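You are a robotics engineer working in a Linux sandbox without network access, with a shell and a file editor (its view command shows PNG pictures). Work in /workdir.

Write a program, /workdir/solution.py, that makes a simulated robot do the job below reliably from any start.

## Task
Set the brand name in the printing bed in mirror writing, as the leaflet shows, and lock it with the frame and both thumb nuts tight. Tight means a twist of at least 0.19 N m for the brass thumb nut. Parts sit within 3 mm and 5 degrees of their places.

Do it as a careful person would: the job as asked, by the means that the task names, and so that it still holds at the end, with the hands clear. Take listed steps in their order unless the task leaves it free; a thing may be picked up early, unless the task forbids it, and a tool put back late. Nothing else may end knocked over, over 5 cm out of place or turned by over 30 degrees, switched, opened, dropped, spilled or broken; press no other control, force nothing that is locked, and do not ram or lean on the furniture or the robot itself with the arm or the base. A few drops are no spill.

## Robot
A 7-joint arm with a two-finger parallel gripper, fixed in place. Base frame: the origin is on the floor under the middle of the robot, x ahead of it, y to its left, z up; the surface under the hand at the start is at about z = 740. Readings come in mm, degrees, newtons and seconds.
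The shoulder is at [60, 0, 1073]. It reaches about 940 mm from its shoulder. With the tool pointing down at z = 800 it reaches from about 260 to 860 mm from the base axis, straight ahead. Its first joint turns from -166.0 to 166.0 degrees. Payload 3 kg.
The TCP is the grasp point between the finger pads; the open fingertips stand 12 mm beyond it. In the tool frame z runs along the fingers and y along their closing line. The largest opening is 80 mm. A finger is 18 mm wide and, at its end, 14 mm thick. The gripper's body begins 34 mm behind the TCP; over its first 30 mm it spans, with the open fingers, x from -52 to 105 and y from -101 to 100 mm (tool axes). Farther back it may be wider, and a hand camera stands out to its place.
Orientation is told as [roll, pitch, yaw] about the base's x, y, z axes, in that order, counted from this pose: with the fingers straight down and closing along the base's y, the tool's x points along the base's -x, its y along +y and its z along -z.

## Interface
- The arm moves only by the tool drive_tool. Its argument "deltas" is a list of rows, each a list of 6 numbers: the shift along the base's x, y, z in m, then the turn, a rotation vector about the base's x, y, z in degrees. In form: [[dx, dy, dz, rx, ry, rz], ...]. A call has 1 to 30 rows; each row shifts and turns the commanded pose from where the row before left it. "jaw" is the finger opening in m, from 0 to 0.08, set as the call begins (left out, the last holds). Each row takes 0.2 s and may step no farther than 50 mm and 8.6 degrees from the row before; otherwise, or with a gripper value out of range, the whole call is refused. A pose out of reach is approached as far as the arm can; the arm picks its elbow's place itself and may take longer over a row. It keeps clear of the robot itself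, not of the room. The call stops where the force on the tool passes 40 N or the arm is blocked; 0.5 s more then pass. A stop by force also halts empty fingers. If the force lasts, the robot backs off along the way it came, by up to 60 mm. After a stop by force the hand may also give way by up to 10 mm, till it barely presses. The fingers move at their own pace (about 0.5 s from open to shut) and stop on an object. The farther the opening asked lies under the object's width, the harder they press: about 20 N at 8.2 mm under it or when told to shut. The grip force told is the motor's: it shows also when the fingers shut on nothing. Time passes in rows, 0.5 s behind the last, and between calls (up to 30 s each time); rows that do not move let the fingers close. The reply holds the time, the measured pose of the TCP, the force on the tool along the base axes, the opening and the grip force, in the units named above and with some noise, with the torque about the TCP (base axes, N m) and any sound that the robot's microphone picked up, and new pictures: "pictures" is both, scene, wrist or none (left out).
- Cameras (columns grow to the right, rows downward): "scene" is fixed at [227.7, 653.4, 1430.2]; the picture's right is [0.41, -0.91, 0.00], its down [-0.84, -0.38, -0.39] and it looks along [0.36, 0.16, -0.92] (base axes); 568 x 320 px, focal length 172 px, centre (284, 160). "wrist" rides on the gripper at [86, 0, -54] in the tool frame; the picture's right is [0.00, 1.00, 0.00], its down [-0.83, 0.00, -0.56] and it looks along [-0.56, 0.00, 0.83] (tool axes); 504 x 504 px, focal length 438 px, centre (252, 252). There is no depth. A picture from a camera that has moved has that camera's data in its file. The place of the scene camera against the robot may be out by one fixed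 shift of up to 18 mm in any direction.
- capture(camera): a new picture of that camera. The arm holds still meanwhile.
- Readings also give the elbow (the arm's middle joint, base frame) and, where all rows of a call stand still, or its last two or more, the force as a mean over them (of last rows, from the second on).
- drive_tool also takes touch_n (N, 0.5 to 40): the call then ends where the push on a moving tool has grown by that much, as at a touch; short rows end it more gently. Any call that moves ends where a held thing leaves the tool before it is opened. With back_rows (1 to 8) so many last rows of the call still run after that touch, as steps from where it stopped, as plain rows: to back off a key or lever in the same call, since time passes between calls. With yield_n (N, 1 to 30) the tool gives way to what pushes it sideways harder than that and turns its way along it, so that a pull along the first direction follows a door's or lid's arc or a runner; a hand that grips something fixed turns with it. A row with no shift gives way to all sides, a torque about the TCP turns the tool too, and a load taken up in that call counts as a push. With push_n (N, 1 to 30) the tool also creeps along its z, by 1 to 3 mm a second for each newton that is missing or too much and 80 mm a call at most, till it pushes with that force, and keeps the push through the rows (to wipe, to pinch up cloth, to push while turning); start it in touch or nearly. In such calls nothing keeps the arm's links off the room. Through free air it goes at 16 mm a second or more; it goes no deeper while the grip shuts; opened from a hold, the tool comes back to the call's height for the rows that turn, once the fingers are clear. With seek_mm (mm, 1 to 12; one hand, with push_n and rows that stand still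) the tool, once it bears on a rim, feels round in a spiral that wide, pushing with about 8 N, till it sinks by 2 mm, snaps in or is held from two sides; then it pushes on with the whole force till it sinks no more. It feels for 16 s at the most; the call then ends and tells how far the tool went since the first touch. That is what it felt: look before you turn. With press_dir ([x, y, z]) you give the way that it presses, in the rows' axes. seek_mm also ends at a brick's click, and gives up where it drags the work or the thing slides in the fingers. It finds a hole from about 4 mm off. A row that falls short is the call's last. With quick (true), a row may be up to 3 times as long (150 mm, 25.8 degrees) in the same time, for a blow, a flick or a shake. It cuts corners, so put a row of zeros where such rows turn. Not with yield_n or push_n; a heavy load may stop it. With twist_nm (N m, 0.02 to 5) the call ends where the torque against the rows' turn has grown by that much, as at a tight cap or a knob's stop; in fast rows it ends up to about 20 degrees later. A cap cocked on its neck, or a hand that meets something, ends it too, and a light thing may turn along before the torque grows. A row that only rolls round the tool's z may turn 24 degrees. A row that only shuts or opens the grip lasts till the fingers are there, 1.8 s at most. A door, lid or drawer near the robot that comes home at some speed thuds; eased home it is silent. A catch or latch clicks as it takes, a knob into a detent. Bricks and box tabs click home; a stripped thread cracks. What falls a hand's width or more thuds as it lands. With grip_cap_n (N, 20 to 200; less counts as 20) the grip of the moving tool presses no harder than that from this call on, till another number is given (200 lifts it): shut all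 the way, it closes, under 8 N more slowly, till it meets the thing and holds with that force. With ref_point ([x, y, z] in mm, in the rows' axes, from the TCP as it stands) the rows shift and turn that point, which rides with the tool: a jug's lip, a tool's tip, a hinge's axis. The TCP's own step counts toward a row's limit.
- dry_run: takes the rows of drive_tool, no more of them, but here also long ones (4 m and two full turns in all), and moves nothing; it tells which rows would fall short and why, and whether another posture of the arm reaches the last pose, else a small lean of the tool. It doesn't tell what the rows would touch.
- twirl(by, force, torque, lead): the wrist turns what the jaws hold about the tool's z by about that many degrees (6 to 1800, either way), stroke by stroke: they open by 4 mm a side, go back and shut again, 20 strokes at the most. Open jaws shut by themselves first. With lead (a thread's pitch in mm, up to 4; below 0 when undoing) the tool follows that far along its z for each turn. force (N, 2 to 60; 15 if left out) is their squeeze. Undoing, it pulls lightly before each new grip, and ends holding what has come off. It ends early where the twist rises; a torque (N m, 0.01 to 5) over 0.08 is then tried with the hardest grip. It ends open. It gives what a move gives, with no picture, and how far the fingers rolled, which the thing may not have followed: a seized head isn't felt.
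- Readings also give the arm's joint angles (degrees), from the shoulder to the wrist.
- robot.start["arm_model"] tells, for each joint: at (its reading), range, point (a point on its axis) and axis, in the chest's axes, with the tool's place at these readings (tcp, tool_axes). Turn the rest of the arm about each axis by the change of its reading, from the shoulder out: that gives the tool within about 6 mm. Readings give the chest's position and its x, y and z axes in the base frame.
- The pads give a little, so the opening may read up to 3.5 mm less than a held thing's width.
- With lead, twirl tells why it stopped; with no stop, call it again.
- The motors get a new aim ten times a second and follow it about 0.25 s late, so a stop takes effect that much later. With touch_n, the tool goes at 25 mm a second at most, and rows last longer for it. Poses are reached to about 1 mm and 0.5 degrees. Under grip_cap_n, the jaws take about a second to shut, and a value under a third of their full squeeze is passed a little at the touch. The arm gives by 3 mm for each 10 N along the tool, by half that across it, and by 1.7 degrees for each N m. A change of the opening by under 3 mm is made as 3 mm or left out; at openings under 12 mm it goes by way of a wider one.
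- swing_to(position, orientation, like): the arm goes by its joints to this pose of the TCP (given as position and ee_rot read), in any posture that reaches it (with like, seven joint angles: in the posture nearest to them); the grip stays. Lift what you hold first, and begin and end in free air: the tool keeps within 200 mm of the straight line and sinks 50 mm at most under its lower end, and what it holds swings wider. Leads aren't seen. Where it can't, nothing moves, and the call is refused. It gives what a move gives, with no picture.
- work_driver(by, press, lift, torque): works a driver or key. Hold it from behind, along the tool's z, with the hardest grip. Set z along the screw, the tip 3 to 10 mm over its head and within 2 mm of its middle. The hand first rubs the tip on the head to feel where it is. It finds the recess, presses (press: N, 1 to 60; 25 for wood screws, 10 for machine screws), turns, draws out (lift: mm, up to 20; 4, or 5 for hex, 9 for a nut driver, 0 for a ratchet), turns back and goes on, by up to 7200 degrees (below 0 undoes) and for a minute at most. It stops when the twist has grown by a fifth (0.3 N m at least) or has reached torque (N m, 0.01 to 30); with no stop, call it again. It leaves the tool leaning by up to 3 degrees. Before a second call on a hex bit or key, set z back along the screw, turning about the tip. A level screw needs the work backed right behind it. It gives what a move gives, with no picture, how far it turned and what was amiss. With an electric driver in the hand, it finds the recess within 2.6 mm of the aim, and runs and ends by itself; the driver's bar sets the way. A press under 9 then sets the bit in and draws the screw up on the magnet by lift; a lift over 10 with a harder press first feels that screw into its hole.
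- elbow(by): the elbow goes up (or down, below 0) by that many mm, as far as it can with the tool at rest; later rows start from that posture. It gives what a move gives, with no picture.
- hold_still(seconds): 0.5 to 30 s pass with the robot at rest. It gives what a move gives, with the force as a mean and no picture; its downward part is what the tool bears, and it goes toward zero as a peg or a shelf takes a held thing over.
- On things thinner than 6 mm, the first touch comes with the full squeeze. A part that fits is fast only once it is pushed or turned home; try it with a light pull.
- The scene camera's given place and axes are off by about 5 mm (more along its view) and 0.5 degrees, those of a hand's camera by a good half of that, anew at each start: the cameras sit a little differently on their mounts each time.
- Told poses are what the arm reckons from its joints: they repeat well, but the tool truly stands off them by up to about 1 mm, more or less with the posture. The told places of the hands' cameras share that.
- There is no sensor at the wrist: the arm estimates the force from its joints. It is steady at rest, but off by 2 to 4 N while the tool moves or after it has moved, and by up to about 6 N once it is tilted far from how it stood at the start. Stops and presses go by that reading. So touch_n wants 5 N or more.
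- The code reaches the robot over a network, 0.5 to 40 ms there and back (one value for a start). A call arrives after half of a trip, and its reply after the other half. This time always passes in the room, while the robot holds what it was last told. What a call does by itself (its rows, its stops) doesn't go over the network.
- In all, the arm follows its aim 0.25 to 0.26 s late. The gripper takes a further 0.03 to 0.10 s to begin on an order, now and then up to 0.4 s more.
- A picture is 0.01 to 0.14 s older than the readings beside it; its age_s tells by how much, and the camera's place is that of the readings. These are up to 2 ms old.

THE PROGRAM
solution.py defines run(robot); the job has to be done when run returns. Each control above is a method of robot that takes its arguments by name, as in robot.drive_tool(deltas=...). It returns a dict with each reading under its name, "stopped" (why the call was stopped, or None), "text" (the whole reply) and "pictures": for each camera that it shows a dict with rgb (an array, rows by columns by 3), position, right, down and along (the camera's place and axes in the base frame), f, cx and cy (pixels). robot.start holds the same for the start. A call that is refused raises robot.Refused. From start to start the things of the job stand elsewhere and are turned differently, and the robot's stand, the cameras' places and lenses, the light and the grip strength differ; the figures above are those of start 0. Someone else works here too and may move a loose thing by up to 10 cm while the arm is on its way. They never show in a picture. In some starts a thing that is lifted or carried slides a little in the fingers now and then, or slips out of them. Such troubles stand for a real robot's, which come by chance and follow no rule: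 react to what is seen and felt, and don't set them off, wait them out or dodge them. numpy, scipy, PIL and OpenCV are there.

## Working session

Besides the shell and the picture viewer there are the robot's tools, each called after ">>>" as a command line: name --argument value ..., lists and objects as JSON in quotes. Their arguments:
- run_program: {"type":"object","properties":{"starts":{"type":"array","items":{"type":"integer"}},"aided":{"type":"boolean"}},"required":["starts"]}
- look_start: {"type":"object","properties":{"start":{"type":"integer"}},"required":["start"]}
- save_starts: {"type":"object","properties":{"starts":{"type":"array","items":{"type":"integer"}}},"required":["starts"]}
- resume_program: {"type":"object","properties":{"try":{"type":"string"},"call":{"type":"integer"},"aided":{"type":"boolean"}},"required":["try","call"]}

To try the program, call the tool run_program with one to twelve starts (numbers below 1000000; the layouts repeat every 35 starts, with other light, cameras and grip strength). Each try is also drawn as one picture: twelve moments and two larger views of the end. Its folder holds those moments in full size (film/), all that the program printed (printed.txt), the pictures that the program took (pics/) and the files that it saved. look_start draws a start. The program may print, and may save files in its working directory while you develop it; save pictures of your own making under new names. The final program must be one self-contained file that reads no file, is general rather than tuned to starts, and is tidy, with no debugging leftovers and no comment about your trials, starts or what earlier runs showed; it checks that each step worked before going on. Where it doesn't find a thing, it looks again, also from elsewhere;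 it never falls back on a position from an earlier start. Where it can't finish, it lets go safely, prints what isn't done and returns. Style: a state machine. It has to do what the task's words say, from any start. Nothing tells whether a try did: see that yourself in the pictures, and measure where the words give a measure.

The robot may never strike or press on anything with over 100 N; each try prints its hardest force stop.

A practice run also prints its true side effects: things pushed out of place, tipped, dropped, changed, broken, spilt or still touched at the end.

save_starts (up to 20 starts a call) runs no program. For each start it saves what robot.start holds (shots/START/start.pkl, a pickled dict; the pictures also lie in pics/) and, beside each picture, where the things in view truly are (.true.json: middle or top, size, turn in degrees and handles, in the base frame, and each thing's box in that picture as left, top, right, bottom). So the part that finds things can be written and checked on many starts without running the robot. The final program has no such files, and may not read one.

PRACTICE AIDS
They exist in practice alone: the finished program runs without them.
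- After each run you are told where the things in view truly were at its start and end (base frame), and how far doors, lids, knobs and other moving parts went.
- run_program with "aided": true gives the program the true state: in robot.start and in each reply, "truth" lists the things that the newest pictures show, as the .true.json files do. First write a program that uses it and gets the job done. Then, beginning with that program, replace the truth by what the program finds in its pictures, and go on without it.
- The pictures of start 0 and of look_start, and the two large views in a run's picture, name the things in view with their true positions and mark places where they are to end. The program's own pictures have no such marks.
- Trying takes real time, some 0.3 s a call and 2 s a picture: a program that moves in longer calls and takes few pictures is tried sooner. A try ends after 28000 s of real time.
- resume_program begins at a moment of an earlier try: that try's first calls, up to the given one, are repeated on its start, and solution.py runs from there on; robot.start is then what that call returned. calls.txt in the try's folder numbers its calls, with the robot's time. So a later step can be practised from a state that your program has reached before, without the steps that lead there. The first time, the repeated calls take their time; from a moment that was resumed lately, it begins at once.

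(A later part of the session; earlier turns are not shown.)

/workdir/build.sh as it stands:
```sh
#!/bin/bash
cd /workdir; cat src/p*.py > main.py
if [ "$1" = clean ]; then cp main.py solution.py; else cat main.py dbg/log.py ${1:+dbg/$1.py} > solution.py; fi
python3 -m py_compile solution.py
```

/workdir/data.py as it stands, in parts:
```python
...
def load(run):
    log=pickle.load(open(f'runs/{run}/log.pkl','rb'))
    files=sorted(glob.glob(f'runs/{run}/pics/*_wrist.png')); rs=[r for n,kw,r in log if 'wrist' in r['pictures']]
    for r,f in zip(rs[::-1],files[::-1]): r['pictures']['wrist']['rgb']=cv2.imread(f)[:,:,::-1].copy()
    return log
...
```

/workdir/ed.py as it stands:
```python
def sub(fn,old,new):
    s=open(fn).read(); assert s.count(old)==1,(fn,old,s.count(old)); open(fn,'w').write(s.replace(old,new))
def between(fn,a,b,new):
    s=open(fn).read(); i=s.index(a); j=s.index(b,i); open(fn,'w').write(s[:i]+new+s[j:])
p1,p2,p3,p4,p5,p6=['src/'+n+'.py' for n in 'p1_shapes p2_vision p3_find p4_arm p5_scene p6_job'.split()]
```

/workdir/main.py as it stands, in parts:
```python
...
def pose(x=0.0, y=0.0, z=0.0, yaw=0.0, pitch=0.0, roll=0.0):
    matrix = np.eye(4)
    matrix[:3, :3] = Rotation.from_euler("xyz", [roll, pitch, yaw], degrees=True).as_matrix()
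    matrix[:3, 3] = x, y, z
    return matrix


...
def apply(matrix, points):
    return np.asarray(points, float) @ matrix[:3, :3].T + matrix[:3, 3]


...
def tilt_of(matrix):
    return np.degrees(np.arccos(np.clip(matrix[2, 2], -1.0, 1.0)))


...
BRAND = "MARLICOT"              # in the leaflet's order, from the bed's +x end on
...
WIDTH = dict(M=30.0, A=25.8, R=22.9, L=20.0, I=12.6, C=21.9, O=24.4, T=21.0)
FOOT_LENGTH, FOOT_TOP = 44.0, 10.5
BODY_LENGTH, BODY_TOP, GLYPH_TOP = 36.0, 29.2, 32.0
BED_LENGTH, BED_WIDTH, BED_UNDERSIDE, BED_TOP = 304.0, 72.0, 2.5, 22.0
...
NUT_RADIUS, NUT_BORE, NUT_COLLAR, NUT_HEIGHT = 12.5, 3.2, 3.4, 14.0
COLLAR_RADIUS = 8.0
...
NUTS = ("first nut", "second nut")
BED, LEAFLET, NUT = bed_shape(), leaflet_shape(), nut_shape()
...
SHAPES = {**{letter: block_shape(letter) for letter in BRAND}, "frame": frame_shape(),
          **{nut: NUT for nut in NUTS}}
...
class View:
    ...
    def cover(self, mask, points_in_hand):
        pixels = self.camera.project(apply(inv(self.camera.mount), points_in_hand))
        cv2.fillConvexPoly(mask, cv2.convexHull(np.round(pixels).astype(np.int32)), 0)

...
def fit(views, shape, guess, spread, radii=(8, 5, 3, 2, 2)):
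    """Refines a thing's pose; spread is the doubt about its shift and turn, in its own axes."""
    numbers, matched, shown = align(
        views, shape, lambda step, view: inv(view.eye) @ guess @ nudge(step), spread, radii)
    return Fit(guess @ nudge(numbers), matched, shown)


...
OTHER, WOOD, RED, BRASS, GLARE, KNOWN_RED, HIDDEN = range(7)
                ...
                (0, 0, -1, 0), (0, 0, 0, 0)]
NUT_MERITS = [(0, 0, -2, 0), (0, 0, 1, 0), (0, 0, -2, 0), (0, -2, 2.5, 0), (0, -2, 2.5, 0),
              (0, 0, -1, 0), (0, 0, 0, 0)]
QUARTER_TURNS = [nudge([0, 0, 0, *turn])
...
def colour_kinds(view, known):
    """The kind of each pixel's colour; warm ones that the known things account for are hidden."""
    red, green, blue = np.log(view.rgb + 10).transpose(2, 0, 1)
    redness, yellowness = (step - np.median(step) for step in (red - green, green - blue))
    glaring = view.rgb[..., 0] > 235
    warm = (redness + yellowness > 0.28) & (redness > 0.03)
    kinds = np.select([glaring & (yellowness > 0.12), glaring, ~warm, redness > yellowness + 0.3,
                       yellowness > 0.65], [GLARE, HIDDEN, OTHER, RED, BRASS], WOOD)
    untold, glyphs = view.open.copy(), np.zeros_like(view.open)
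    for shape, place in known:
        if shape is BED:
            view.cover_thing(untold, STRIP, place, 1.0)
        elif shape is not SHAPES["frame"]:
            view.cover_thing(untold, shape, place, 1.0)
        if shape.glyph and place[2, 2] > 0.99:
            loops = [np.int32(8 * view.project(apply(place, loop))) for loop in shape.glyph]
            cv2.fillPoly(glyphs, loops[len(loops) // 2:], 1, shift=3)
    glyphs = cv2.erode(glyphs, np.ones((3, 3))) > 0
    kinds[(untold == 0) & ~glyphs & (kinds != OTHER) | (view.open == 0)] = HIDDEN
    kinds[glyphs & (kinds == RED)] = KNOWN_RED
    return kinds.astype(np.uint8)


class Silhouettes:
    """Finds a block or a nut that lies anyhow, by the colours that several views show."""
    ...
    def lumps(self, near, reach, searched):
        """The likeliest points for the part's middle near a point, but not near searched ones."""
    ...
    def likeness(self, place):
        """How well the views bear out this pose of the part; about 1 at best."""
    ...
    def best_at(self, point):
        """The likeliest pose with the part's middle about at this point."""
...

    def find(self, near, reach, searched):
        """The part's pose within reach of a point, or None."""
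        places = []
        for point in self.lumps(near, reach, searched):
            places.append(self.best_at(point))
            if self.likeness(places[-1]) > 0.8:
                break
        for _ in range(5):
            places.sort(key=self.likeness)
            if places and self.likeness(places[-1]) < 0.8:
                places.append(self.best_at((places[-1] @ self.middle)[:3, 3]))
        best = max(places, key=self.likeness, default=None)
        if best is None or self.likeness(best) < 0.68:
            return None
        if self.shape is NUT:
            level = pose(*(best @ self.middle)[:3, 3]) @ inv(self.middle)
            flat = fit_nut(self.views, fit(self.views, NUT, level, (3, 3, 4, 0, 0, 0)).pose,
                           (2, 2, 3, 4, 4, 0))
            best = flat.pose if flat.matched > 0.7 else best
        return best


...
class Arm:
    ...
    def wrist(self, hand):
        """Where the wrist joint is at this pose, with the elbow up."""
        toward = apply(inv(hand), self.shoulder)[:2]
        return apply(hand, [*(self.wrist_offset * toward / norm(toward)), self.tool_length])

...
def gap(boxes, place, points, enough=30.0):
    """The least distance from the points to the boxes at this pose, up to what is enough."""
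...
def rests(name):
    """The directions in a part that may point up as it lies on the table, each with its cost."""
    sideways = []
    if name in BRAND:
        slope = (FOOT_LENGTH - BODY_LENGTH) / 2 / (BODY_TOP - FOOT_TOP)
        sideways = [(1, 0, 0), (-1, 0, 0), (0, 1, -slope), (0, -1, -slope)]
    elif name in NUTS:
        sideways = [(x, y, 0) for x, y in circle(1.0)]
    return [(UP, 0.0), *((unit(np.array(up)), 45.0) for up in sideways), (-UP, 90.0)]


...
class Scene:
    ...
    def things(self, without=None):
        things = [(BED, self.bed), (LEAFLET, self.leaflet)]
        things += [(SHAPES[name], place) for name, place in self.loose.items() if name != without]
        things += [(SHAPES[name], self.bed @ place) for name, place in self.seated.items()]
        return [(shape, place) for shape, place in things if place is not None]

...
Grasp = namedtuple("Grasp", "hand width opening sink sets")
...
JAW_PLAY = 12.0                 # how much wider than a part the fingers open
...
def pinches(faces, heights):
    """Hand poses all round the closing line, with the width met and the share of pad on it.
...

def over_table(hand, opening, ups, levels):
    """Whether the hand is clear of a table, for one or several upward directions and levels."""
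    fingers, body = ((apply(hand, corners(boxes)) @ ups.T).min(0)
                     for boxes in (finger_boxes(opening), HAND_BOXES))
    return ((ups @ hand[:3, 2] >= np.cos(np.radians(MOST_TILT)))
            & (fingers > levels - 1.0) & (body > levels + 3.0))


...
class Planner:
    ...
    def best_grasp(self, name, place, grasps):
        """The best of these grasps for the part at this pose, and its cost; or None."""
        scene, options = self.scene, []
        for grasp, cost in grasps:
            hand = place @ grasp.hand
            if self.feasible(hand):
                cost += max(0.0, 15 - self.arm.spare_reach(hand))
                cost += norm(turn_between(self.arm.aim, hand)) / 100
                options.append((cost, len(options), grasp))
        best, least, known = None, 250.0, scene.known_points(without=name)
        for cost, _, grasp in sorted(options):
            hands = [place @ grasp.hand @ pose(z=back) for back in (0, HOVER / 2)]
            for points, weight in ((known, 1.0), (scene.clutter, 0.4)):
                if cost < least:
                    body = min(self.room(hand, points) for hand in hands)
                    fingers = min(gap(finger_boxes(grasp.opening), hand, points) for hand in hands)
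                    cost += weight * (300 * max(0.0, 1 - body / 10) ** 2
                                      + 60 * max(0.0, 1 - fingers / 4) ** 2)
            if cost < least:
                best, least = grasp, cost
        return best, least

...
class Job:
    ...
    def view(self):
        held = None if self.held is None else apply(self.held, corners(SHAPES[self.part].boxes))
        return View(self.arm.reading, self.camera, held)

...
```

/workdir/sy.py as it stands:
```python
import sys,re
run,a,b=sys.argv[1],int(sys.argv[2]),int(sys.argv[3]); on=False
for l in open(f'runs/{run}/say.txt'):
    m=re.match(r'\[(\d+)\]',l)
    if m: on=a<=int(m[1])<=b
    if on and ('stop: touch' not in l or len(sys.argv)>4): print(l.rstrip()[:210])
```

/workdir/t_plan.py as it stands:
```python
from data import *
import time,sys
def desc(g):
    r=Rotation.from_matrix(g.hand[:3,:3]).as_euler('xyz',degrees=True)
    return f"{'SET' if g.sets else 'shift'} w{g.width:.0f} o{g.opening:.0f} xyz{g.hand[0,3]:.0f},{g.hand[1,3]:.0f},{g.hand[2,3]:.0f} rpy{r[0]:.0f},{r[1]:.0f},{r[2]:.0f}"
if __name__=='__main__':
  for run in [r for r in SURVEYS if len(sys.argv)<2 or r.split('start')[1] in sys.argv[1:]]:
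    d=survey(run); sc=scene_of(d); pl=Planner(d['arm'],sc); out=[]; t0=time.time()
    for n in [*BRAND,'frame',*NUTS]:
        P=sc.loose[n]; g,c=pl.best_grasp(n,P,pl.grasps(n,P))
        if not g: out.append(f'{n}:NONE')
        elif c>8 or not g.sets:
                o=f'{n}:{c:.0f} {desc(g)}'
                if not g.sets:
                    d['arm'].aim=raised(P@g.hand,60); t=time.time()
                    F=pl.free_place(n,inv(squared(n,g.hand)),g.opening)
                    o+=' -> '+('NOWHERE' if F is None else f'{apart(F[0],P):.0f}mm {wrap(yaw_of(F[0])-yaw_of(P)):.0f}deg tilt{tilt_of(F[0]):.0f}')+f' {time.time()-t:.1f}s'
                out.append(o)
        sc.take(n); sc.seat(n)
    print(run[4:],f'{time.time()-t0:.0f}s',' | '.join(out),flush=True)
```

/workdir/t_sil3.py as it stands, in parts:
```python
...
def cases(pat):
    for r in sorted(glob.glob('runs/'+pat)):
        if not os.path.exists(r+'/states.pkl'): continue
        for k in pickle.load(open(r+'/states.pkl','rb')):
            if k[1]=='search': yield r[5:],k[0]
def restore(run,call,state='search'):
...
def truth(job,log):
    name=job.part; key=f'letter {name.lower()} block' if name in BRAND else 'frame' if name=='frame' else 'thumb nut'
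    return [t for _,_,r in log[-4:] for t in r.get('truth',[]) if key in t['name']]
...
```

```bash
cd /workdir && cat > t_nutcand.py <<'EOF'
# all nut candidates of all logged searches: likeness, edge match, colour, true or not
from t_sil3 import *
import warnings; warnings.simplefilter('ignore')
def go(a):
    run,call=a
    try: job,V,log=restore(run,call)
    except Exception: return []
    if job.part not in NUTS or len(V)<2: return []
    sc=job.scene; near=sc.loose.pop(job.part)[:3,3]; T=truth(job,log)
    f=Silhouettes(V,NUT,sc); out=[]; seen=[]
    for p in f.lumps(near,180,()):
        if any(norm(p-q)<30 for q in seen): continue
        P=f.best_at(p); c=apply(P@f.middle,[0,0,0]); L=f.likeness(P)
        if L<0.4 or any(norm(c-q)<8 for q in seen): continue
        seen.append(c)
        err=min([norm(c-t['centre']) for t in T],default=999)
        e=fit(V,NUT,P,(1,1,1,3,3,0),(3,2,2))
        px=[]
        for v in V:
            m=np.ones(v.open.shape,np.uint8); v.cover(m,apply(inv(v.hand)@P,NUT.outline)); m=cv2.erode(1-m,np.ones((5,5)))>0
            lg=np.log(v.rgb+10); r,y=lg[...,0]-lg[...,1],lg[...,1]-lg[...,2]; r-=np.median(r); y-=np.median(y)
            m&=v.open>0
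            px.append(np.c_[r[m],y[m],v.rgb[m][:,0]])
        px=np.vstack(px)
        out.append((f'{run}:{call}',err<6,L,e.matched,tilt_of(P),np.round(apply(inv(sc.bed),c)),apply(P,NUT.outline)[:,2].min()-sc.table,px))
    return out
if __name__=='__main__':
    C=[c for p in sys.argv[1:] for c in cases(p)]; A=[]
    with mp.Pool() as p:
        for o in p.imap(go,C):
            for x in o:
                A.append(x); print(x[0],'TRUE ' if x[1] else 'false','like %.2f edge %.2f tilt %3.0f'%x[2:5],x[5],'low %.0f'%x[6],'red %.2f yel %.2f R %.0f'%tuple(np.median(x[7],0)),flush=True)
    pickle.dump(A,open('v/nutcand.pkl','wb'))
EOF
OMP_NUM_THREADS=1 timeout 570 python3 t_nutcand.py '02[78]_*'
```

```text
027_start0:397 TRUE  like 0.93 edge 0.81 tilt  94 [227.   8.  12.] low -0 red 0.24 yel 0.88 R 141
027_start0:397 false like 0.50 edge 0.44 tilt  88 [109. 111.  12.] low -0 red 0.19 yel 0.31 R 213
027_start0:591 false like 0.57 edge 0.31 tilt  85 [-109.  119.   12.] low -0 red 0.20 yel 0.32 R 224
027_start0:619 false like 0.44 edge 0.37 tilt  80 [108. 112.  13.] low -0 red 0.20 yel 0.32 R 203
027_start0:619 false like 0.47 edge 0.42 tilt  45 [-53.  99.  61.] low 50 red 0.21 yel 0.34 R 188
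027_start18:318 false like 0.57 edge 0.34 tilt  52 [-58.  97.  18.] low 6 red 0.17 yel 0.27 R 214
027_start18:318 false like 0.46 edge 0.34 tilt  82 [151. 106.  12.] low -1 red 0.19 yel 0.31 R 211
027_start18:318 false like 0.43 edge 0.47 tilt  89 [154. 125.  12.] low -1 red 0.20 yel 0.32 R 210
027_start18:336 false like 0.49 edge 0.53 tilt  94 [-66. 113.  12.] low -1 red 0.19 yel 0.31 R 220
027_start18:336 false like 0.50 edge 0.46 tilt  96 [-66.  98.  13.] low -1 red 0.19 yel 0.31 R 219
027_start18:354 false like 0.45 edge 0.37 tilt  85 [-64. 101.  12.] low -1 red 0.19 yel 0.31 R 218
027_start18:372 false like 0.53 edge 0.41 tilt  79 [-64. 102.  12.] low -1 red 0.19 yel 0.31 R 211
027_start23:314 TRUE  like 1.05 edge 0.95 tilt 171 [187.   7.   9.] low 0 red 0.24 yel 0.91 R 163
027_start23:314 false like 0.46 edge 0.36 tilt  95 [ 45. 120.  12.] low -1 red 0.19 yel 0.31 R 205
027_start23:328 TRUE  like 1.00 edge 0.94 tilt 175 [227. -14.   8.] low -0 red 0.24 yel 0.91 R 140
027_start23:328 false like 0.50 edge 0.44 tilt  54 [ 47. 136.  12.] low -1 red 0.20 yel 0.32 R 193
027_start23:328 false like 0.47 edge 0.39 tilt  97 [ 46. 112.  13.] low -1 red 0.19 yel 0.31 R 200
027_start23:339 TRUE  like 0.88 edge 0.99 tilt 176 [227. -14.   8.] low -0 red 0.24 yel 0.87 R 163
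027_start23:339 false like 0.50 edge 0.32 tilt  54 [ 48. 101.  12.] low -0 red 0.19 yel 0.31 R 208
027_start23:339 false like 0.43 edge 0.34 tilt  47 [ 64. 109.  32.] low 20 red 0.20 yel 0.32 R 191
027_start23:434 TRUE  like 0.91 edge 0.97 tilt 172 [227. -14.   8.] low -1 red 0.24 yel 0.87 R 162
027_start23:434 false like 0.49 edge 0.32 tilt 120 [ 50. 108.  14.] low -0 red 0.19 yel 0.31 R 182
027_start23:434 false like 0.44 edge 0.23 tilt  48 [ 75. 104.  42.] low 30 red 0.19 yel 0.30 R 141
027_start23:445 TRUE  like 0.89 edge 0.98 tilt 174 [227. -14.   8.] low -0 red 0.23 yel 0.86 R 153
027_start23:445 false like 0.49 edge 0.21 tilt 120 [ 50. 107.  14.] low -1 red 0.19 yel 0.31 R 183
027_start23:445 false like 0.45 edge 0.21 tilt 128 [ 59. 109.  26.] low 11 red 0.19 yel 0.31 R 152
027_start23:456 TRUE  like 0.90 edge 0.94 tilt 171 [227. -14.   9.] low -0 red 0.24 yel 0.87 R 157
027_start23:456 false like 0.50 edge 0.42 tilt  55 [49. 99. 12.] low -1 red 0.19 yel 0.30 R 203
027_start23:467 TRUE  like 0.89 edge 0.95 tilt 173 [227. -14.   8.] low -1 red 0.24 yel 0.86 R 142
027_start23:467 false like 0.49 edge 0.33 tilt  54 [ 48. 104.  11.] low -1 red 0.19 yel 0.31 R 186
027_start23:478 TRUE  like 0.90 edge 0.96 tilt 178 [227. -14.   7.] low -0 red 0.24 yel 0.87 R 156
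027_start23:478 false like 0.50 edge 0.32 tilt  54 [ 48. 102.  12.] low -1 red 0.19 yel 0.30 R 197
027_start23:478 false like 0.43 edge 0.37 tilt  49 [ 78. 104.  44.] low 32 red 0.19 yel 0.30 R 135
027_start24:348 false like 0.97 edge 0.29 tilt  82 [168.  -9.  13.] low -0 red 0.24 yel 0.92 R 178
027_start24:348 false like 0.49 edge 0.39 tilt  91 [ 99. 111.  12.] low -0 red 0.18 yel 0.30 R 227
027_start24:526 TRUE  like 0.95 edge 1.00 tilt 178 [-185.   17.    7.] low -0 red 0.13 yel 0.71 R 243
027_start24:526 false like 0.67 edge 0.39 tilt  87 [-117.  144.   12.] low -0 red 0.19 yel 0.32 R 238
027_start24:526 false like 0.64 edge 0.44 tilt  86 [-122.  125.   12.] low -1 red 0.19 yel 0.32 R 237
027_start24:594 TRUE  like 0.98 edge 1.00 tilt 172 [-222.   44.    9.] low 0 red 0.20 yel 0.79 R 223
027_start24:594 false like 0.66 edge 0.39 tilt  74 [-117.  165.   12.] low -0 red 0.19 yel 0.33 R 231
027_start24:594 false like 0.58 edge 0.46 tilt  90 [-119.  135.   12.] low -0 red 0.20 yel 0.33 R 228
027_start28:346 TRUE  like 0.91 edge 0.64 tilt 162 [159. -47.  11.] low 0 red 0.22 yel 0.71 R 186
027_start28:346 false like 0.47 edge 0.39 tilt  74 [173. 113.  12.] low -0 red 0.20 yel 0.33 R 221
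027_start28:346 false like 0.48 edge 0.45 tilt  68 [170. 141.  12.] low -0 red 0.21 yel 0.34 R 212
027_start28:521 TRUE  like 1.03 edge 0.67 tilt 160 [-151.   86.   12.] low 1 red 0.10 yel 0.63 R 241
027_start28:521 false like 0.54 edge 0.35 tilt  78 [-50. 113.  13.] low -0 red 0.20 yel 0.32 R 204
027_start28:521 false like 0.53 edge 0.39 tilt  91 [-44.  91.  12.] low -0 red 0.20 yel 0.33 R 202
027_start29:369 false like 0.97 edge 0.31 tilt 100 [165. -12.  13.] low -1 red 0.25 yel 0.92 R 179
027_start29:369 false like 0.49 edge 0.35 tilt  87 [112. 125.  12.] low -0 red 0.20 yel 0.31 R 220
027_start29:560 TRUE  like 1.02 edge 0.72 tilt  23 [-167.   30.    9.] low -1 red 0.22 yel 0.75 R 238
027_start29:560 false like 0.48 edge 0.49 tilt  89 [-106.  119.   12.] low -1 red 0.21 yel 0.33 R 218
028_start0:294 TRUE  like 1.01 edge 0.96 tilt 177 [201.   6.   7.] low -0 red 0.24 yel 0.90 R 143
028_start0:294 false like 0.45 edge 0.33 tilt  89 [109. 113.  12.] low -0 red 0.19 yel 0.31 R 206
028_start0:310 TRUE  like 0.81 edge 0.81 tilt  95 [211.  16.  13.] low -0 red 0.25 yel 0.86 R 132
028_start0:310 false like 0.46 edge 0.35 tilt  90 [110. 112.  12.] low -0 red 0.19 yel 0.30 R 203
028_start0:328 false like 0.99 edge 0.20 tilt  93 [210.  39.  12.] low -0 red 0.26 yel 0.95 R 154
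028_start0:328 false like 0.49 edge 0.39 tilt  91 [110. 110.  12.] low -0 red 0.20 yel 0.31 R 212
028_start0:503 TRUE  like 0.92 edge 0.96 tilt 177 [-175.   -1.    7.] low -0 red 0.18 yel 0.74 R 226
028_start0:503 false like 0.46 edge 0.35 tilt  86 [-109.  126.   12.] low -0 red 0.21 yel 0.33 R 209
028_start0:519 TRUE  like 0.89 edge 1.00 tilt 175 [-215.   -8.    8.] low -0 red 0.15 yel 0.77 R 243
028_start0:519 false like 0.48 edge 0.35 tilt  97 [-109.  126.   13.] low -0 red 0.22 yel 0.35 R 211
028_start0:519 false like 0.48 edge 0.40 tilt  90 [-109.  115.   12.] low -0 red 0.22 yel 0.35 R 214
028_start0:536 TRUE  like 0.78 edge 0.74 tilt  92 [-224.  -13.   12.] low -0 red 0.23 yel 0.77 R 152
028_start0:536 false like 0.48 edge 0.48 tilt  97 [-111.  119.   13.] low -0 red 0.22 yel 0.36 R 207
028_start20:342 TRUE  like 0.91 edge 0.81 tilt  93 [109. -15.  40.] low 27 red 0.27 yel 0.91 R 151
028_start20:342 false like 0.45 edge 0.41 tilt  90 [133.  93.  12.] low -0 red 0.20 yel 0.34 R 186
028_start20:342 false like 0.46 edge 0.58 tilt  49 [-44.  76.  48.] low 37 red 0.18 yel 0.30 R 184
028_start20:352 TRUE  like 0.87 edge 0.81 tilt  94 [109. -15.  40.] low 28 red 0.26 yel 0.89 R 171
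028_start20:352 false like 0.46 edge 0.49 tilt  84 [133.  93.  12.] low -1 red 0.20 yel 0.33 R 201
028_start20:352 false like 0.58 edge 0.48 tilt  49 [-71.  86.  26.] low 14 red 0.19 yel 0.31 R 171
028_start21:308 false like 0.73 edge 0.33 tilt  91 [126. 143.  12.] low -1 red -0.04 yel 0.24 R 255
028_start21:308 false like 0.51 edge 0.50 tilt  53 [ 56. 144.  12.] low -0 red 0.00 yel 0.22 R 254
028_start21:308 TRUE  like 0.97 edge 0.24 tilt  81 [188.  20.  12.] low -1 red 0.24 yel 0.92 R 230
028_start21:308 false like 0.76 edge 0.43 tilt  72 [127. 124.  13.] low -0 red -0.05 yel 0.23 R 255
028_start21:308 false like 0.42 edge 0.41 tilt  94 [ 46. 138.  37.] low 24 red -0.00 yel 0.15 R 253
028_start21:308 false like 0.78 edge 0.05 tilt 113 [316. 131.  62.] low 48 red 0.01 yel 0.03 R 198
028_start21:476 false like 0.93 edge 0.38 tilt  91 [-91. 188.  14.] low 2 red -0.03 yel 0.21 R 255
028_start21:476 false like 0.87 edge 0.36 tilt  85 [-93. 143.  16.] low 3 red -0.03 yel 0.21 R 255
028_start21:476 false like 0.86 edge 0.57 tilt  60 [123. 126.  13.] low -0 red 0.17 yel 0.35 R 254
028_start21:476 false like 0.55 edge 0.51 tilt  89 [-27. 162.  14.] low 1 red 0.00 yel 0.20 R 254
028_start21:496 false like 0.87 edge 0.41 tilt  82 [-93. 144.  13.] low 0 red 0.05 yel 0.32 R 255
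028_start21:496 false like 0.50 edge 0.44 tilt 134 [-61. 122.  48.] low 34 red 0.05 yel 0.03 R 219
028_start21:496 TRUE  like 1.03 edge 0.59 tilt   6 [-202. -130.    8.] low -0 red -0.00 yel 0.57 R 254
028_start21:496 false like 0.62 edge 0.32 tilt  83 [-196. -198.   28.] low 15 red -0.00 yel 0.00 R 253
028_start21:509 false like 0.71 edge 0.17 tilt  24 [-192. -322.   28.] low 18 red 0.03 yel 0.18 R 247
028_start21:509 false like 0.72 edge 0.09 tilt  19 [-264. -328.   26.] low 17 red -0.02 yel 0.15 R 255
028_start21:509 false like 0.73 edge 0.23 tilt 164 [-186. -303.   52.] low 42 red -0.00 yel 0.17 R 241
028_start21:509 false like 0.72 edge 0.13 tilt  53 [-239. -305.   43.] low 31 red 0.03 yel 0.17 R 244
028_start21:509 false like 0.68 edge 0.14 tilt  25 [-340. -257.   55.] low 45 red -0.03 yel 0.15 R 255
028_start21:509 false like 0.66 edge 0.15 tilt 157 [-166. -329.   27.] low 16 red -0.01 yel 0.17 R 255
028_start21:526 false like 0.56 edge 0.30 tilt  20 [-160. -313.   33.] low 23 red 0.01 yel 0.17 R 223
028_start21:526 false like 0.69 edge 0.20 tilt 156 [-169. -359.   30.] low 18 red 0.01 yel 0.16 R 252
028_start21:526 false like 0.54 edge 0.23 tilt  18 [-137. -337.   16.] low 7 red 0.01 yel 0.16 R 248
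028_start21:526 false like 0.66 edge 0.12 tilt  28 [-252. -337.   32.] low 22 red -0.03 yel 0.16 R 254
028_start21:526 false like 0.75 edge 0.20 tilt  28 [-242. -309.   77.] low 66 red -0.00 yel 0.16 R 249
028_start21:526 false like 0.66 edge 0.27 tilt 105 [-319. -224.   82.] low 69 red 0.00 yel 0.16 R 248
028_start21:526 false like 0.62 edge 0.27 tilt  14 [-257. -309.   42.] low 33 red 0.00 yel 0.16 R 250
028_start21:526 false like 0.69 edge 0.26 tilt  20 [-312. -251.   67.] low 58 red -0.00 yel 0.15 R 251
028_start21:537 TRUE  like 0.87 edge 0.44 tilt 108 [-194. -128.   14.] low -0 red 0.20 yel 0.63 R 197
028_start23:421 false like 1.08 edge 0.45 tilt 153 [194. -11.  12.] low 0 red 0.24 yel 0.90 R 158
028_start23:421 false like 0.50 edge 0.31 tilt  94 [ 45. 106.  12.] low 0 red 0.19 yel 0.30 R 218
028_start23:601 TRUE  like 0.65 edge 0.68 tilt  87 [-139.  -18.   39.] low 27 red 0.22 yel 0.65 R 154
028_start23:601 false like 0.66 edge 0.53 tilt  92 [-175.   94.   12.] low 0 red 0.18 yel 0.31 R 234
028_start23:601 false like 0.67 edge 0.45 tilt  74 [-172.  135.   12.] low -0 red 0.18 yel 0.30 R 230
028_start23:601 false like 0.62 edge 0.44 tilt  75 [-172.  112.   12.] low 0 red 0.18 yel 0.31 R 232
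028_start23:616 false like 1.03 edge 0.18 tilt  15 [-438.  -91.   34.] low 26 red 0.39 yel 0.47 R 253
028_start23:627 false like 1.03 edge 0.17 tilt  14 [-439.  -91.   35.] low 27 red 0.39 yel 0.48 R 254
028_start23:638 false like 1.00 edge 0.18 tilt 172 [-439.  -91.   39.] low 31 red 0.37 yel 0.40 R 255
028_start23:649 false like 0.78 edge 0.20 tilt  48 [-438.  -92.   37.] low 26 red 0.29 yel 0.46 R 243
028_start23:660 false like 1.03 edge 0.18 tilt  21 [-439.  -90.   35.] low 26 red 0.38 yel 0.39 R 253
028_start23:671 false like 1.05 edge 0.16 tilt 178 [-440.  -88.   36.] low 29 red 0.39 yel 0.48 R 253
028_start23:682 false like 1.02 edge 0.16 tilt   7 [-440.  -89.   33.] low 26 red 0.37 yel 0.46 R 254
028_start23:690 false like 0.91 edge 0.19 tilt  21 [-440.  -87.   33.] low 24 red 0.35 yel 0.39 R 254
028_start23:701 false like 0.94 edge 0.18 tilt  14 [-439.  -85.   33.] low 25 red 0.39 yel 0.48 R 250
028_start23:712 false like 1.00 edge 0.17 tilt   8 [-437.  -86.   35.] low 27 red 0.37 yel 0.49 R 255
028_start24:310 false like 0.97 edge 0.27 tilt  84 [167.  -9.  12.] low -0 red 0.24 yel 0.90 R 176
028_start24:310 false like 0.58 edge 0.38 tilt  76 [101. 126.  12.] low -0 red 0.17 yel 0.30 R 231
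028_start24:310 false like 0.44 edge 0.62 tilt 120 [  1. 143.  14.] low 0 red 0.18 yel 0.32 R 234
028_start24:310 false like 0.56 edge 0.37 tilt  88 [ 98. 135.  12.] low -0 red 0.18 yel 0.30 R 230
028_start24:490 TRUE  like 0.73 edge 0.73 tilt  87 [-161.   17.   13.] low 0 red 0.19 yel 0.68 R 187
028_start24:490 false like 0.53 edge 0.37 tilt  86 [-121.  144.   12.] low -0 red 0.18 yel 0.31 R 229
028_start25:293 TRUE  like 1.09 edge 0.52 tilt  28 [136. -14.  37.] low 28 red 0.25 yel 0.91 R 169
028_start25:293 false like 0.46 edge 0.38 tilt  85 [107. 113.  12.] low -1 red 0.20 yel 0.33 R 201
028_start25:479 TRUE  like 0.89 edge 0.33 tilt  63 [-176.  -71.   12.] low -0 red 0.22 yel 0.83 R 222
028_start25:479 false like 0.46 edge 0.34 tilt  86 [-110.  106.   12.] low -0 red 0.22 yel 0.38 R 194
028_start25:495 TRUE  like 0.83 edge 0.80 tilt  88 [-178.  -82.   14.] low 1 red 0.20 yel 0.77 R 192
028_start25:495 false like 0.50 edge 0.37 tilt  90 [-111.  101.   12.] low -0 red 0.23 yel 0.40 R 186
028_start25:495 false like 1.04 edge 0.54 tilt  69 [-374.  -80.   85.] low 72 red 0.39 yel 0.70 R 254
028_start28:325 false like 0.58 edge 0.45 tilt  84 [-46. 115.  12.] low -1 red 0.18 yel 0.29 R 226
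028_start28:325 false like 0.56 edge 0.45 tilt  81 [-41.  90.  12.] low -1 red 0.19 yel 0.30 R 216
028_start28:352 TRUE  like 1.02 edge 0.99 tilt 174 [180. -60.   8.] low -0 red 0.24 yel 0.80 R 160
028_start28:352 false like 0.47 edge 0.44 tilt  70 [172. 116.  13.] low -0 red 0.20 yel 0.33 R 214
028_start28:352 false like 0.59 edge 0.46 tilt  50 [ 9. 70. 62.] low 50 red 0.17 yel 0.28 R 151
028_start28:369 TRUE  like 0.82 edge 0.40 tilt  60 [190. -83.  10.] low -2 red 0.24 yel 0.86 R 156
028_start28:369 false like 0.51 edge 0.40 tilt  65 [173. 120.  13.] low -0 red 0.20 yel 0.33 R 220
028_start28:386 TRUE  like 0.84 edge 0.86 tilt  91 [192. -81.  13.] low 0 red 0.24 yel 0.80 R 165
028_start28:386 false like 0.71 edge 0.37 tilt  91 [174. 115.  12.] low -0 red 0.20 yel 0.32 R 228
028_start28:386 false like 0.58 edge 0.41 tilt  78 [175. 103.  25.] low 12 red 0.19 yel 0.29 R 226
028_start28:578 TRUE  like 0.93 edge 0.99 tilt 175 [-142.  153.    8.] low -0 red 0.13 yel 0.68 R 215
028_start28:578 false like 0.43 edge 0.40 tilt  81 [-49. 113.  12.] low -1 red 0.20 yel 0.33 R 214
028_start28:578 false like 0.47 edge 0.40 tilt  91 [-43.  88.  12.] low -1 red 0.21 yel 0.34 R 204
028_start28:594 TRUE  like 0.86 edge 0.85 tilt  94 [-177.  114.   13.] low -0 red 0.23 yel 0.78 R 163
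028_start28:594 false like 0.46 edge 0.46 tilt  95 [-43.  89.  12.] low -1 red 0.20 yel 0.34 R 195
028_start29:321 false like 0.50 edge 0.48 tilt 133 [-102.  111.   14.] low -0 red 0.20 yel 0.30 R 215
028_start29:321 false like 0.54 edge 0.53 tilt  55 [-99. 122.  15.] low 3 red 0.20 yel 0.30 R 195
028_start29:321 false like 0.45 edge 0.52 tilt  91 [113. 130.  12.] low -0 red 0.19 yel 0.30 R 212
028_start29:349 false like 0.99 edge 0.30 tilt  99 [170. -13.  13.] low -1 red 0.25 yel 0.93 R 180
028_start29:349 false like 0.54 edge 0.40 tilt  85 [112. 121.  12.] low -0 red 0.20 yel 0.31 R 230
```

```bash
cd /workdir && cat > /tmp/a.py <<'EOF'
import pickle,numpy as np,glob
A=pickle.load(open('v/nutcand.pkl','rb')) if __import__('os').path.exists('v/nutcand.pkl') else None
print(A is None)
from PIL import Image
for r in sorted(glob.glob('runs/028_*')+glob.glob('runs/026_*')):
    P=sorted(glob.glob(r+'/pics/*wrist.png'))[:14]
    im=np.array([np.array(Image.open(p))[...,:3] for p in P])
    h=np.bincount(im[...,0].ravel(),minlength=256)
    print(r,im.reshape(-1,3).max(0),(h[228:]/h.sum()*1000).round().astype(int).tolist())
EOF
python3 /tmp/a.py
```

```text
True
runs/026_start1 [255 255 255] [1, 1, 1, 1, 2, 1, 1, 2, 2, 2, 2, 2, 2, 2, 2, 1, 1, 2, 2, 2, 2, 3, 3, 3, 3, 3, 4, 12]
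runs/026_start10 [255 255 255] [2, 2, 2, 2, 2, 3, 3, 3, 3, 2, 2, 2, 2, 2, 2, 2, 2, 2, 2, 2, 2, 2, 2, 2, 2, 3, 6, 19]
runs/026_start11 [255 255 255] [1, 1, 1, 1, 1, 1, 1, 2, 2, 2, 2, 2, 1, 1, 1, 1, 1, 1, 1, 1, 1, 1, 1, 1, 2, 3, 6, 20]
runs/026_start12 [255 255 255] [1, 2, 2, 2, 2, 2, 2, 2, 2, 2, 2, 2, 1, 1, 1, 1, 1, 1, 1, 1, 1, 1, 1, 2, 2, 3, 3, 11]
runs/026_start13 [255 255 255] [2, 2, 2, 2, 2, 2, 2, 2, 2, 2, 2, 2, 2, 1, 1, 1, 2, 3, 3, 2, 2, 2, 2, 1, 1, 1, 6, 28]
runs/026_start14 [255 255 255] [2, 2, 2, 2, 2, 2, 2, 2, 2, 2, 2, 1, 1, 1, 1, 1, 1, 1, 1, 1, 1, 1, 1, 1, 1, 2, 3, 8]
runs/026_start15 [255 255 255] [2, 2, 2, 2, 2, 2, 2, 2, 2, 1, 1, 1, 2, 2, 2, 2, 2, 1, 1, 1, 1, 1, 1, 1, 1, 1, 1, 1]
runs/026_start16 [255 255 255] [2, 2, 2, 2, 2, 2, 2, 2, 2, 2, 1, 1, 1, 2, 2, 2, 2, 2, 2, 2, 2, 2, 2, 2, 2, 2, 2, 6]
runs/026_start17 [248 235 225] [1, 2, 2, 2, 1, 1, 1, 1, 1, 1, 1, 1, 1, 1, 1, 0, 0, 0, 0, 0, 0, 0, 0, 0, 0, 0, 0, 0]
runs/026_start2 [255 255 255] [7, 6, 5, 5, 5, 4, 4, 3, 3, 3, 2, 2, 2, 2, 2, 1, 1, 1, 1, 1, 1, 1, 1, 1, 2, 4, 8, 30]
runs/026_start27 [255 255 255] [2, 2, 2, 2, 2, 2, 2, 2, 3, 3, 2, 2, 2, 2, 2, 2, 1, 1, 1, 1, 1, 2, 2, 1, 1, 1, 1, 2]
runs/026_start5 [255 255 255] [2, 2, 2, 2, 1, 1, 1, 1, 1, 1, 1, 1, 1, 1, 1, 1, 1, 1, 1, 1, 1, 1, 1, 1, 1, 2, 4, 13]
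runs/028_start0 [255 255 255] [1, 1, 1, 1, 1, 1, 1, 1, 1, 1, 1, 1, 1, 1, 1, 1, 1, 1, 1, 1, 1, 1, 1, 1, 1, 1, 2, 6]
runs/028_start18 [255 255 255] [2, 2, 2, 2, 2, 2, 1, 1, 1, 1, 1, 1, 1, 1, 1, 0, 0, 0, 0, 0, 0, 0, 0, 0, 0, 0, 0, 0]
runs/028_start20 [255 255 255] [2, 3, 3, 3, 3, 2, 2, 2, 1, 1, 1, 1, 1, 1, 2, 2, 2, 1, 1, 1, 1, 1, 0, 0, 0, 1, 0, 2]
runs/028_start21 [255 255 255] [5, 5, 6, 5, 5, 5, 5, 5, 5, 5, 5, 5, 5, 5, 5, 5, 4, 4, 4, 4, 4, 4, 4, 4, 4, 9, 42, 151]
runs/028_start23 [255 255 255] [2, 2, 2, 2, 2, 2, 2, 2, 2, 2, 2, 2, 2, 1, 1, 1, 1, 1, 1, 1, 1, 1, 0, 0, 0, 1, 1, 3]
runs/028_start24 [255 255 255] [2, 2, 2, 1, 1, 1, 1, 1, 1, 1, 1, 1, 2, 2, 2, 2, 2, 2, 2, 2, 2, 2, 2, 2, 2, 3, 3, 10]
runs/028_start25 [255 255 255] [1, 1, 1, 1, 1, 1, 1, 0, 0, 0, 0, 0, 0, 0, 0, 0, 0, 1, 1, 1, 1, 1, 1, 1, 1, 1, 2, 7]
runs/028_start28 [255 255 255] [1, 1, 1, 1, 1, 1, 1, 1, 1, 1, 1, 1, 1, 1, 1, 1, 1, 1, 1, 1, 1, 1, 1, 1, 2, 2, 2, 10]
runs/028_start29 [255 255 255] [1, 1, 1, 1, 1, 1, 1, 1, 1, 1, 1, 2, 2, 2, 2, 2, 2, 1, 1, 1, 1, 1, 1, 1, 1, 2, 2, 7]
runs/028_start3 [255 255 255] [1, 1, 2, 2, 2, 2, 2, 2, 2, 2, 2, 2, 1, 1, 1, 1, 1, 1, 1, 0, 0, 0, 0, 0, 0, 0, 0, 0]
runs/028_start31 [255 255 255] [1, 1, 1, 1, 1, 1, 1, 1, 1, 1, 1, 1, 1, 1, 1, 1, 1, 1, 1, 1, 1, 1, 1, 1, 2, 2, 3, 14]
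runs/028_start7 [255 255 255] [1, 2, 2, 2, 1, 1, 1, 1, 1, 2, 2, 2, 1, 1, 1, 1, 1, 1, 1, 1, 1, 1, 1, 1, 2, 3, 7, 23]
```

```bash
cd /workdir && cat > /tmp/e.py <<'EOF'
import sys; sys.path.insert(0,'/workdir')
from ed import *
sub(p3,"""NUT_MERITS = [(0, 0, -2, 0), (0, 0, 1, 0), (0, 0, -2, 0), (0, -2, 2.5, 0), (0, -2, 2.5, 0),
              (0, 0, -1, 0), (0, 0, 0, 0)]""","""NUT_MERITS = [(0, 0, -2, 0), (0, 0, 1, 0), (0, 0, -2, 0), (0, -2, 2.5, 0), (0, 0, 1, 0),
              (0, 0, -1, 0), (0, 0, 0, 0)]""")
between(p3,"    glaring = view.rgb[..., 0] > 235","    untold, glyphs","""    glaring = view.rgb[..., 0] > 248
    warm = (redness + yellowness > 0.28) & (redness > 0.03)
    brass = (yellowness > 0.42) & (yellowness > redness + 0.33)
    kinds = np.select([brass & (warm | glaring), glaring & (yellowness > 0.12), glaring, ~warm,
                       redness > yellowness + 0.3], [BRASS, GLARE, HIDDEN, OTHER, RED], WOOD)
""")
between(p3,"    def find(self, near","        best = max(places, key=self.likeness, default=None)",'''    def borne(self, place):
        """Whether the table, something low on it or a known thing may bear the part."""
        points = apply(place, self.bulk)
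        return (points[:, 2].min() < self.scene.table + BED_TOP
                or any(gap(shape.boxes, other, points) < 8 for shape, other in self.scene.things()))

    def find(self, near, reach, searched):
        """The part's pose within reach of a point, or None."""
        places = []
        for place in filter(self.borne, map(self.best_at, self.lumps(near, reach, searched))):
            places.append(place)
            if self.likeness(place) > 0.8:
                break
        for _ in range(5):
            places.sort(key=self.likeness)
            if places and self.likeness(places[-1]) < 0.8:
                places.append(self.best_at((places[-1] @ self.middle)[:3, 3]))
''')
EOF
python3 /tmp/e.py && ./build.sh clean && (OMP_NUM_THREADS=1 timeout 3000 python3 t_sil3.py '02[78]_*' > v/sil_a.txt 2>&1 &) ; sleep 5; cat t_right.py | head -50
```

```text
from t_plan import *
import multiprocessing as mp, warnings; warnings.simplefilter('ignore')
def one(run):
    d=survey(run); rng=np.random.default_rng(int(run.split('start')[1])); outs=[]
    for n in ('I','M','L',NUTS[0]):
      for up,_ in ([r for r in rests(n)[1:] if n in BRAND] or [rests(n)[1],rests(n)[-1]]):
        if n in 'ML' and rng.random()<0.6: continue
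        sc=scene_of(d) if not outs else sc; pl=Planner(d['arm'],sc); keep=dict(sc.loose)
        pts=sc.known_points(without=n)
        for _ in range(200):
            P=laid(n,sc.bed@pose(rng.uniform(-200,200),rng.uniform(-130,130),0,rng.uniform(0,360)),up,sc.table)
            if gap(SHAPES[n].boxes,P,pts)>10: break
        o=f'{run[4:]} {n[:5]} up{np.round(up,1)} r{norm(P[:2,3]):.0f}: '; t=time.time()
        for step in range(6):
            sc.loose[n]=P; d['arm'].aim=pose(*P[:2,3],900,d['arm'].bearing(P[:3,3]))
            g,c=pl.best_grasp(n,P,pl.grasps(n,P))
            if not g: o+=' NO GRASP'; break
            if g.sets: o+=' SET'; break
            H=P@g.hand; w=pl.way(H@pose(z=HOVER),g.opening,[]); held=inv(squared(n,g.hand)); del sc.loose[n]
            d['arm'].aim=raised(H,57); F=pl.free_place(n,held,g.opening)
            if F is None: o+=' NOWHERE'; break
            w2=pl.way(raised(F[0]@inv(held),55),g.width,[(SHAPES[n],held)])
            o+=f' [c{c:.0f} t{tilt_of(H):.0f}{"" if w else " NOWAY"} -> t{tilt_of(F[0]@inv(held)):.0f} lean{norm(turn_between(*F)):.0f} rest{tilt_of(F[1]):.0f}{"" if w2 else " NOWAY2"}]'; P=F[1]
        outs.append(o+f' {time.time()-t:.0f}s'); sc.loose=keep
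    return '\n'.join(outs)
with mp.Pool(2) as p:
    for o in p.imap(one,[r for r in SURVEYS if r.split('start')[1] in sys.argv[1:]]): print(o,flush=True)
```

```bash
cd /workdir && cat > /tmp/e.py <<'EOF'
import sys; sys.path.insert(0,'/workdir')
from ed import *
between(p5,"    if name in NUTS:\n        sides = [(range(0, 360, 15)","def over_table",'''    # Each entry holds the turns of the closing line, the faces that it meets, and heights on them.
    endwise = [pose(z=SHAPES[name].outline[:, 2].max() / 2, roll=roll) for roll in (-90, 90)]
    if name in NUTS:
        ways = [([pose(yaw=yaw) for yaw in range(0, 360, 15)],
                 [(6, NUT_COLLAR, NUT_HEIGHT, 2 * NUT_RADIUS)], (6, 9)),
                (endwise, [(COLLAR_RADIUS, -COLLAR_RADIUS, COLLAR_RADIUS, NUT_HEIGHT)], (0,))]
    else:
        half = WIDTH[name] / 2
        ways = [([pose(), pose(yaw=180)],
                 [(half, 0, FOOT_TOP, FOOT_LENGTH), (half, 0, BODY_TOP, BODY_LENGTH)], (6, 21, 25)),
                ([pose(yaw=90), pose(yaw=270)], [(BODY_LENGTH / 2, 0, BODY_TOP, 2 * half)], (10, 20)),
                (endwise, [(half - 2, -14, 14, GLYPH_TOP)], (-7, 0, 7))]
    for turns, faces, heights in ways:
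        for hand, width, share in pinches(faces, heights):
            # A block far away is taken askew if need be; it turns straight as the fingers shut.
            loosely = upright and name in BRAND and 20 < tilt_of(hand) < 50
            for turn, askew in itertools.product(turns, (0, -12, 12, -24, 24) if loosely else (0,)):
                opening = width + JAW_PLAY + 0.75 * abs(askew)
                yield (Grasp(pose(yaw=askew) @ turn @ hand, width, opening, 0, False),
                       20 + 20 * max(0.0, 0.6 - share) + abs(askew) / 2)


def squared(name, hand):
    """The hand's pose in a part's frame once the shut fingers have turned the part straight."""
    askew = (np.degrees(np.arctan2(hand[1, 1], hand[0, 1])) + 45) % 90 - 45
    return pose(yaw=-askew) @ hand if name in BRAND and abs(hand[2, 1]) < 0.5 else hand


''')
sub(p5,"""                                      + 60 * max(0.0, 1 - fingers / 4) ** 2)""","""                                      + 60 * max(0.0, 1 - fingers / 4) ** 2 + 100 * (fingers == 0))""")
EOF
python3 /tmp/e.py && cat src/p*.py > /tmp/main_new.py && python3 -m py_compile /tmp/main_new.py; cat v/sil_a.txt | head -30; python3 sy.py 028_start18 115 200 | head -60
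```

```text
027_start0:89 L                                           | like 0.93 tilt  50 err   1.5 dtilt   -0              | [ 105 -112   25] t50 2s
027_start0:104 L                                           | None                                                 | [ 105 -112   25] t50 12s
027_start0:115 L                                           | None                                                 | [ 105 -112   25] t50 12s
[115]     held (0.8 -0.2 -26.8 | 0.1 0.8 -180.0) change (0.7 -0.2 0.1 | -0.1 -0.8 0.0) m0.60 s1.00
[115]     width 35.3 force 32.0 [-1.2, 1.0, -0.9]
[115] SET R t=302
[118]   DROPPED R at (21.9 -20.5 55.3 | 0.1 0.2 -2.9)
[118]   !! Setback dropped on purpose
[118] RECOVER R t=306
[121] SEARCH R t=310
[125]     silhouette 4 like 1.01 tilt 76
[125]     at (6.2 -10.2 23.9 | 3.8 75.7 93.8) grasp (-10.4 0.0 27.0 | 0.0 60.0 180.0) (36.0, 48.0, 0, False) cost 88 TRUE ([5.9, 6.2, 26.2], 90, 74)
[125] PICK R t=329
[129]   !! Setback the hand met something over the part 'R'
[129] RECOVER R t=346
[132] SEARCH R t=350
[136]     silhouette 4 like 1.00 tilt 77
[136]     at (6.2 -10.3 23.5 | -7.5 77.2 82.6) grasp (-2.8 0.0 26.1 | 0.0 67.5 180.0) (36.0, 48.0, 0, False) cost 92 TRUE ([5.9, 6.2, 26.2], 90, 74)
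[136] PICK R t=372
[140]   !! Setback the hand met something over the part 'R'
[140] RECOVER R t=388
[143] SEARCH R t=392
[147]     silhouette 4 like 1.00 tilt 77
[147]     at (6.0 -10.3 23.9 | 10.9 76.9 101.2) grasp (-14.7 0.0 29.5 | 0.0 60.0 180.0) (36.0, 48.0, 0, False) cost 93 TRUE ([5.9, 6.2, 26.2], 90, 74)
[147] PICK R t=414
[151]   !! Setback the hand met something over the part 'R'
[151] RECOVER R t=430
[154] SEARCH R t=435
[158]     silhouette 4 like 1.00 tilt 77
[158]     at (6.9 -10.2 24.1 | -3.5 76.5 86.9) grasp (-2.9 0.0 25.8 | 0.0 75.0 180.0) (36.0, 48.0, 0, False) cost 98 TRUE ([5.9, 6.2, 26.2], 90, 74)
[158] PICK R t=456
[162]   !! Setback the hand met something over the part 'R'
[162] RECOVER R t=472
[165] SEARCH R t=476
[169]     silhouette 4 like 1.00 tilt 77
[169]     at (6.6 -10.3 23.8 | -13.6 76.4 77.9) grasp (-11.6 0.0 24.1 | 0.0 75.0 180.0) (36.0, 48.0, 0, False) cost 100 TRUE ([5.9, 6.2, 26.2], 90, 74)
[169] PICK R t=498
[173]   !! Setback the hand met something over the part 'R'
[173] RECOVER R t=514
[176] SEARCH R t=518
[180]     silhouette 4 like 1.01 tilt 77
[180]     at (6.5 -10.3 23.4 | -8.0 76.8 82.8) grasp (-2.4 0.0 26.8 | 0.0 -52.5 0.0) (36.0, 48.0, 0, False) cost 103 TRUE ([5.9, 6.2, 26.2], 90, 74)
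[180] PICK R t=540
[180]   !! Setback there is no clear way for the hand
[180] RECOVER R t=540
[183] SEARCH R t=547
[187]     silhouette 4 like 1.01 tilt 75
[187]     at (6.3 -10.1 23.3 | -0.8 75.5 89.1) grasp (-5.6 0.0 29.3 | 0.0 -52.5 0.0) (36.0, 48.0, 0, False) cost 102 TRUE ([5.9, 6.2, 26.2], 90, 74)
[187] PICK R t=566
[187]   !! Setback there is no clear way for the hand
[187] RECOVER R t=566
[190] SEARCH R t=573
[194]     silhouette 4 like 1.01 tilt 76
[194]     at (6.7 -10.2 24.2 | 0.6 76.2 91.2) grasp (-6.5 0.0 8.7 | 0.0 67.5 180.0) (44.0, 56.0, 0, False) cost 104 TRUE ([5.9, 6.2, 26.2], 90, 74)
[194] PICK R t=592
[198]   !! Setback the hand met something over the part 'R'
[198] RECOVER R t=607
```

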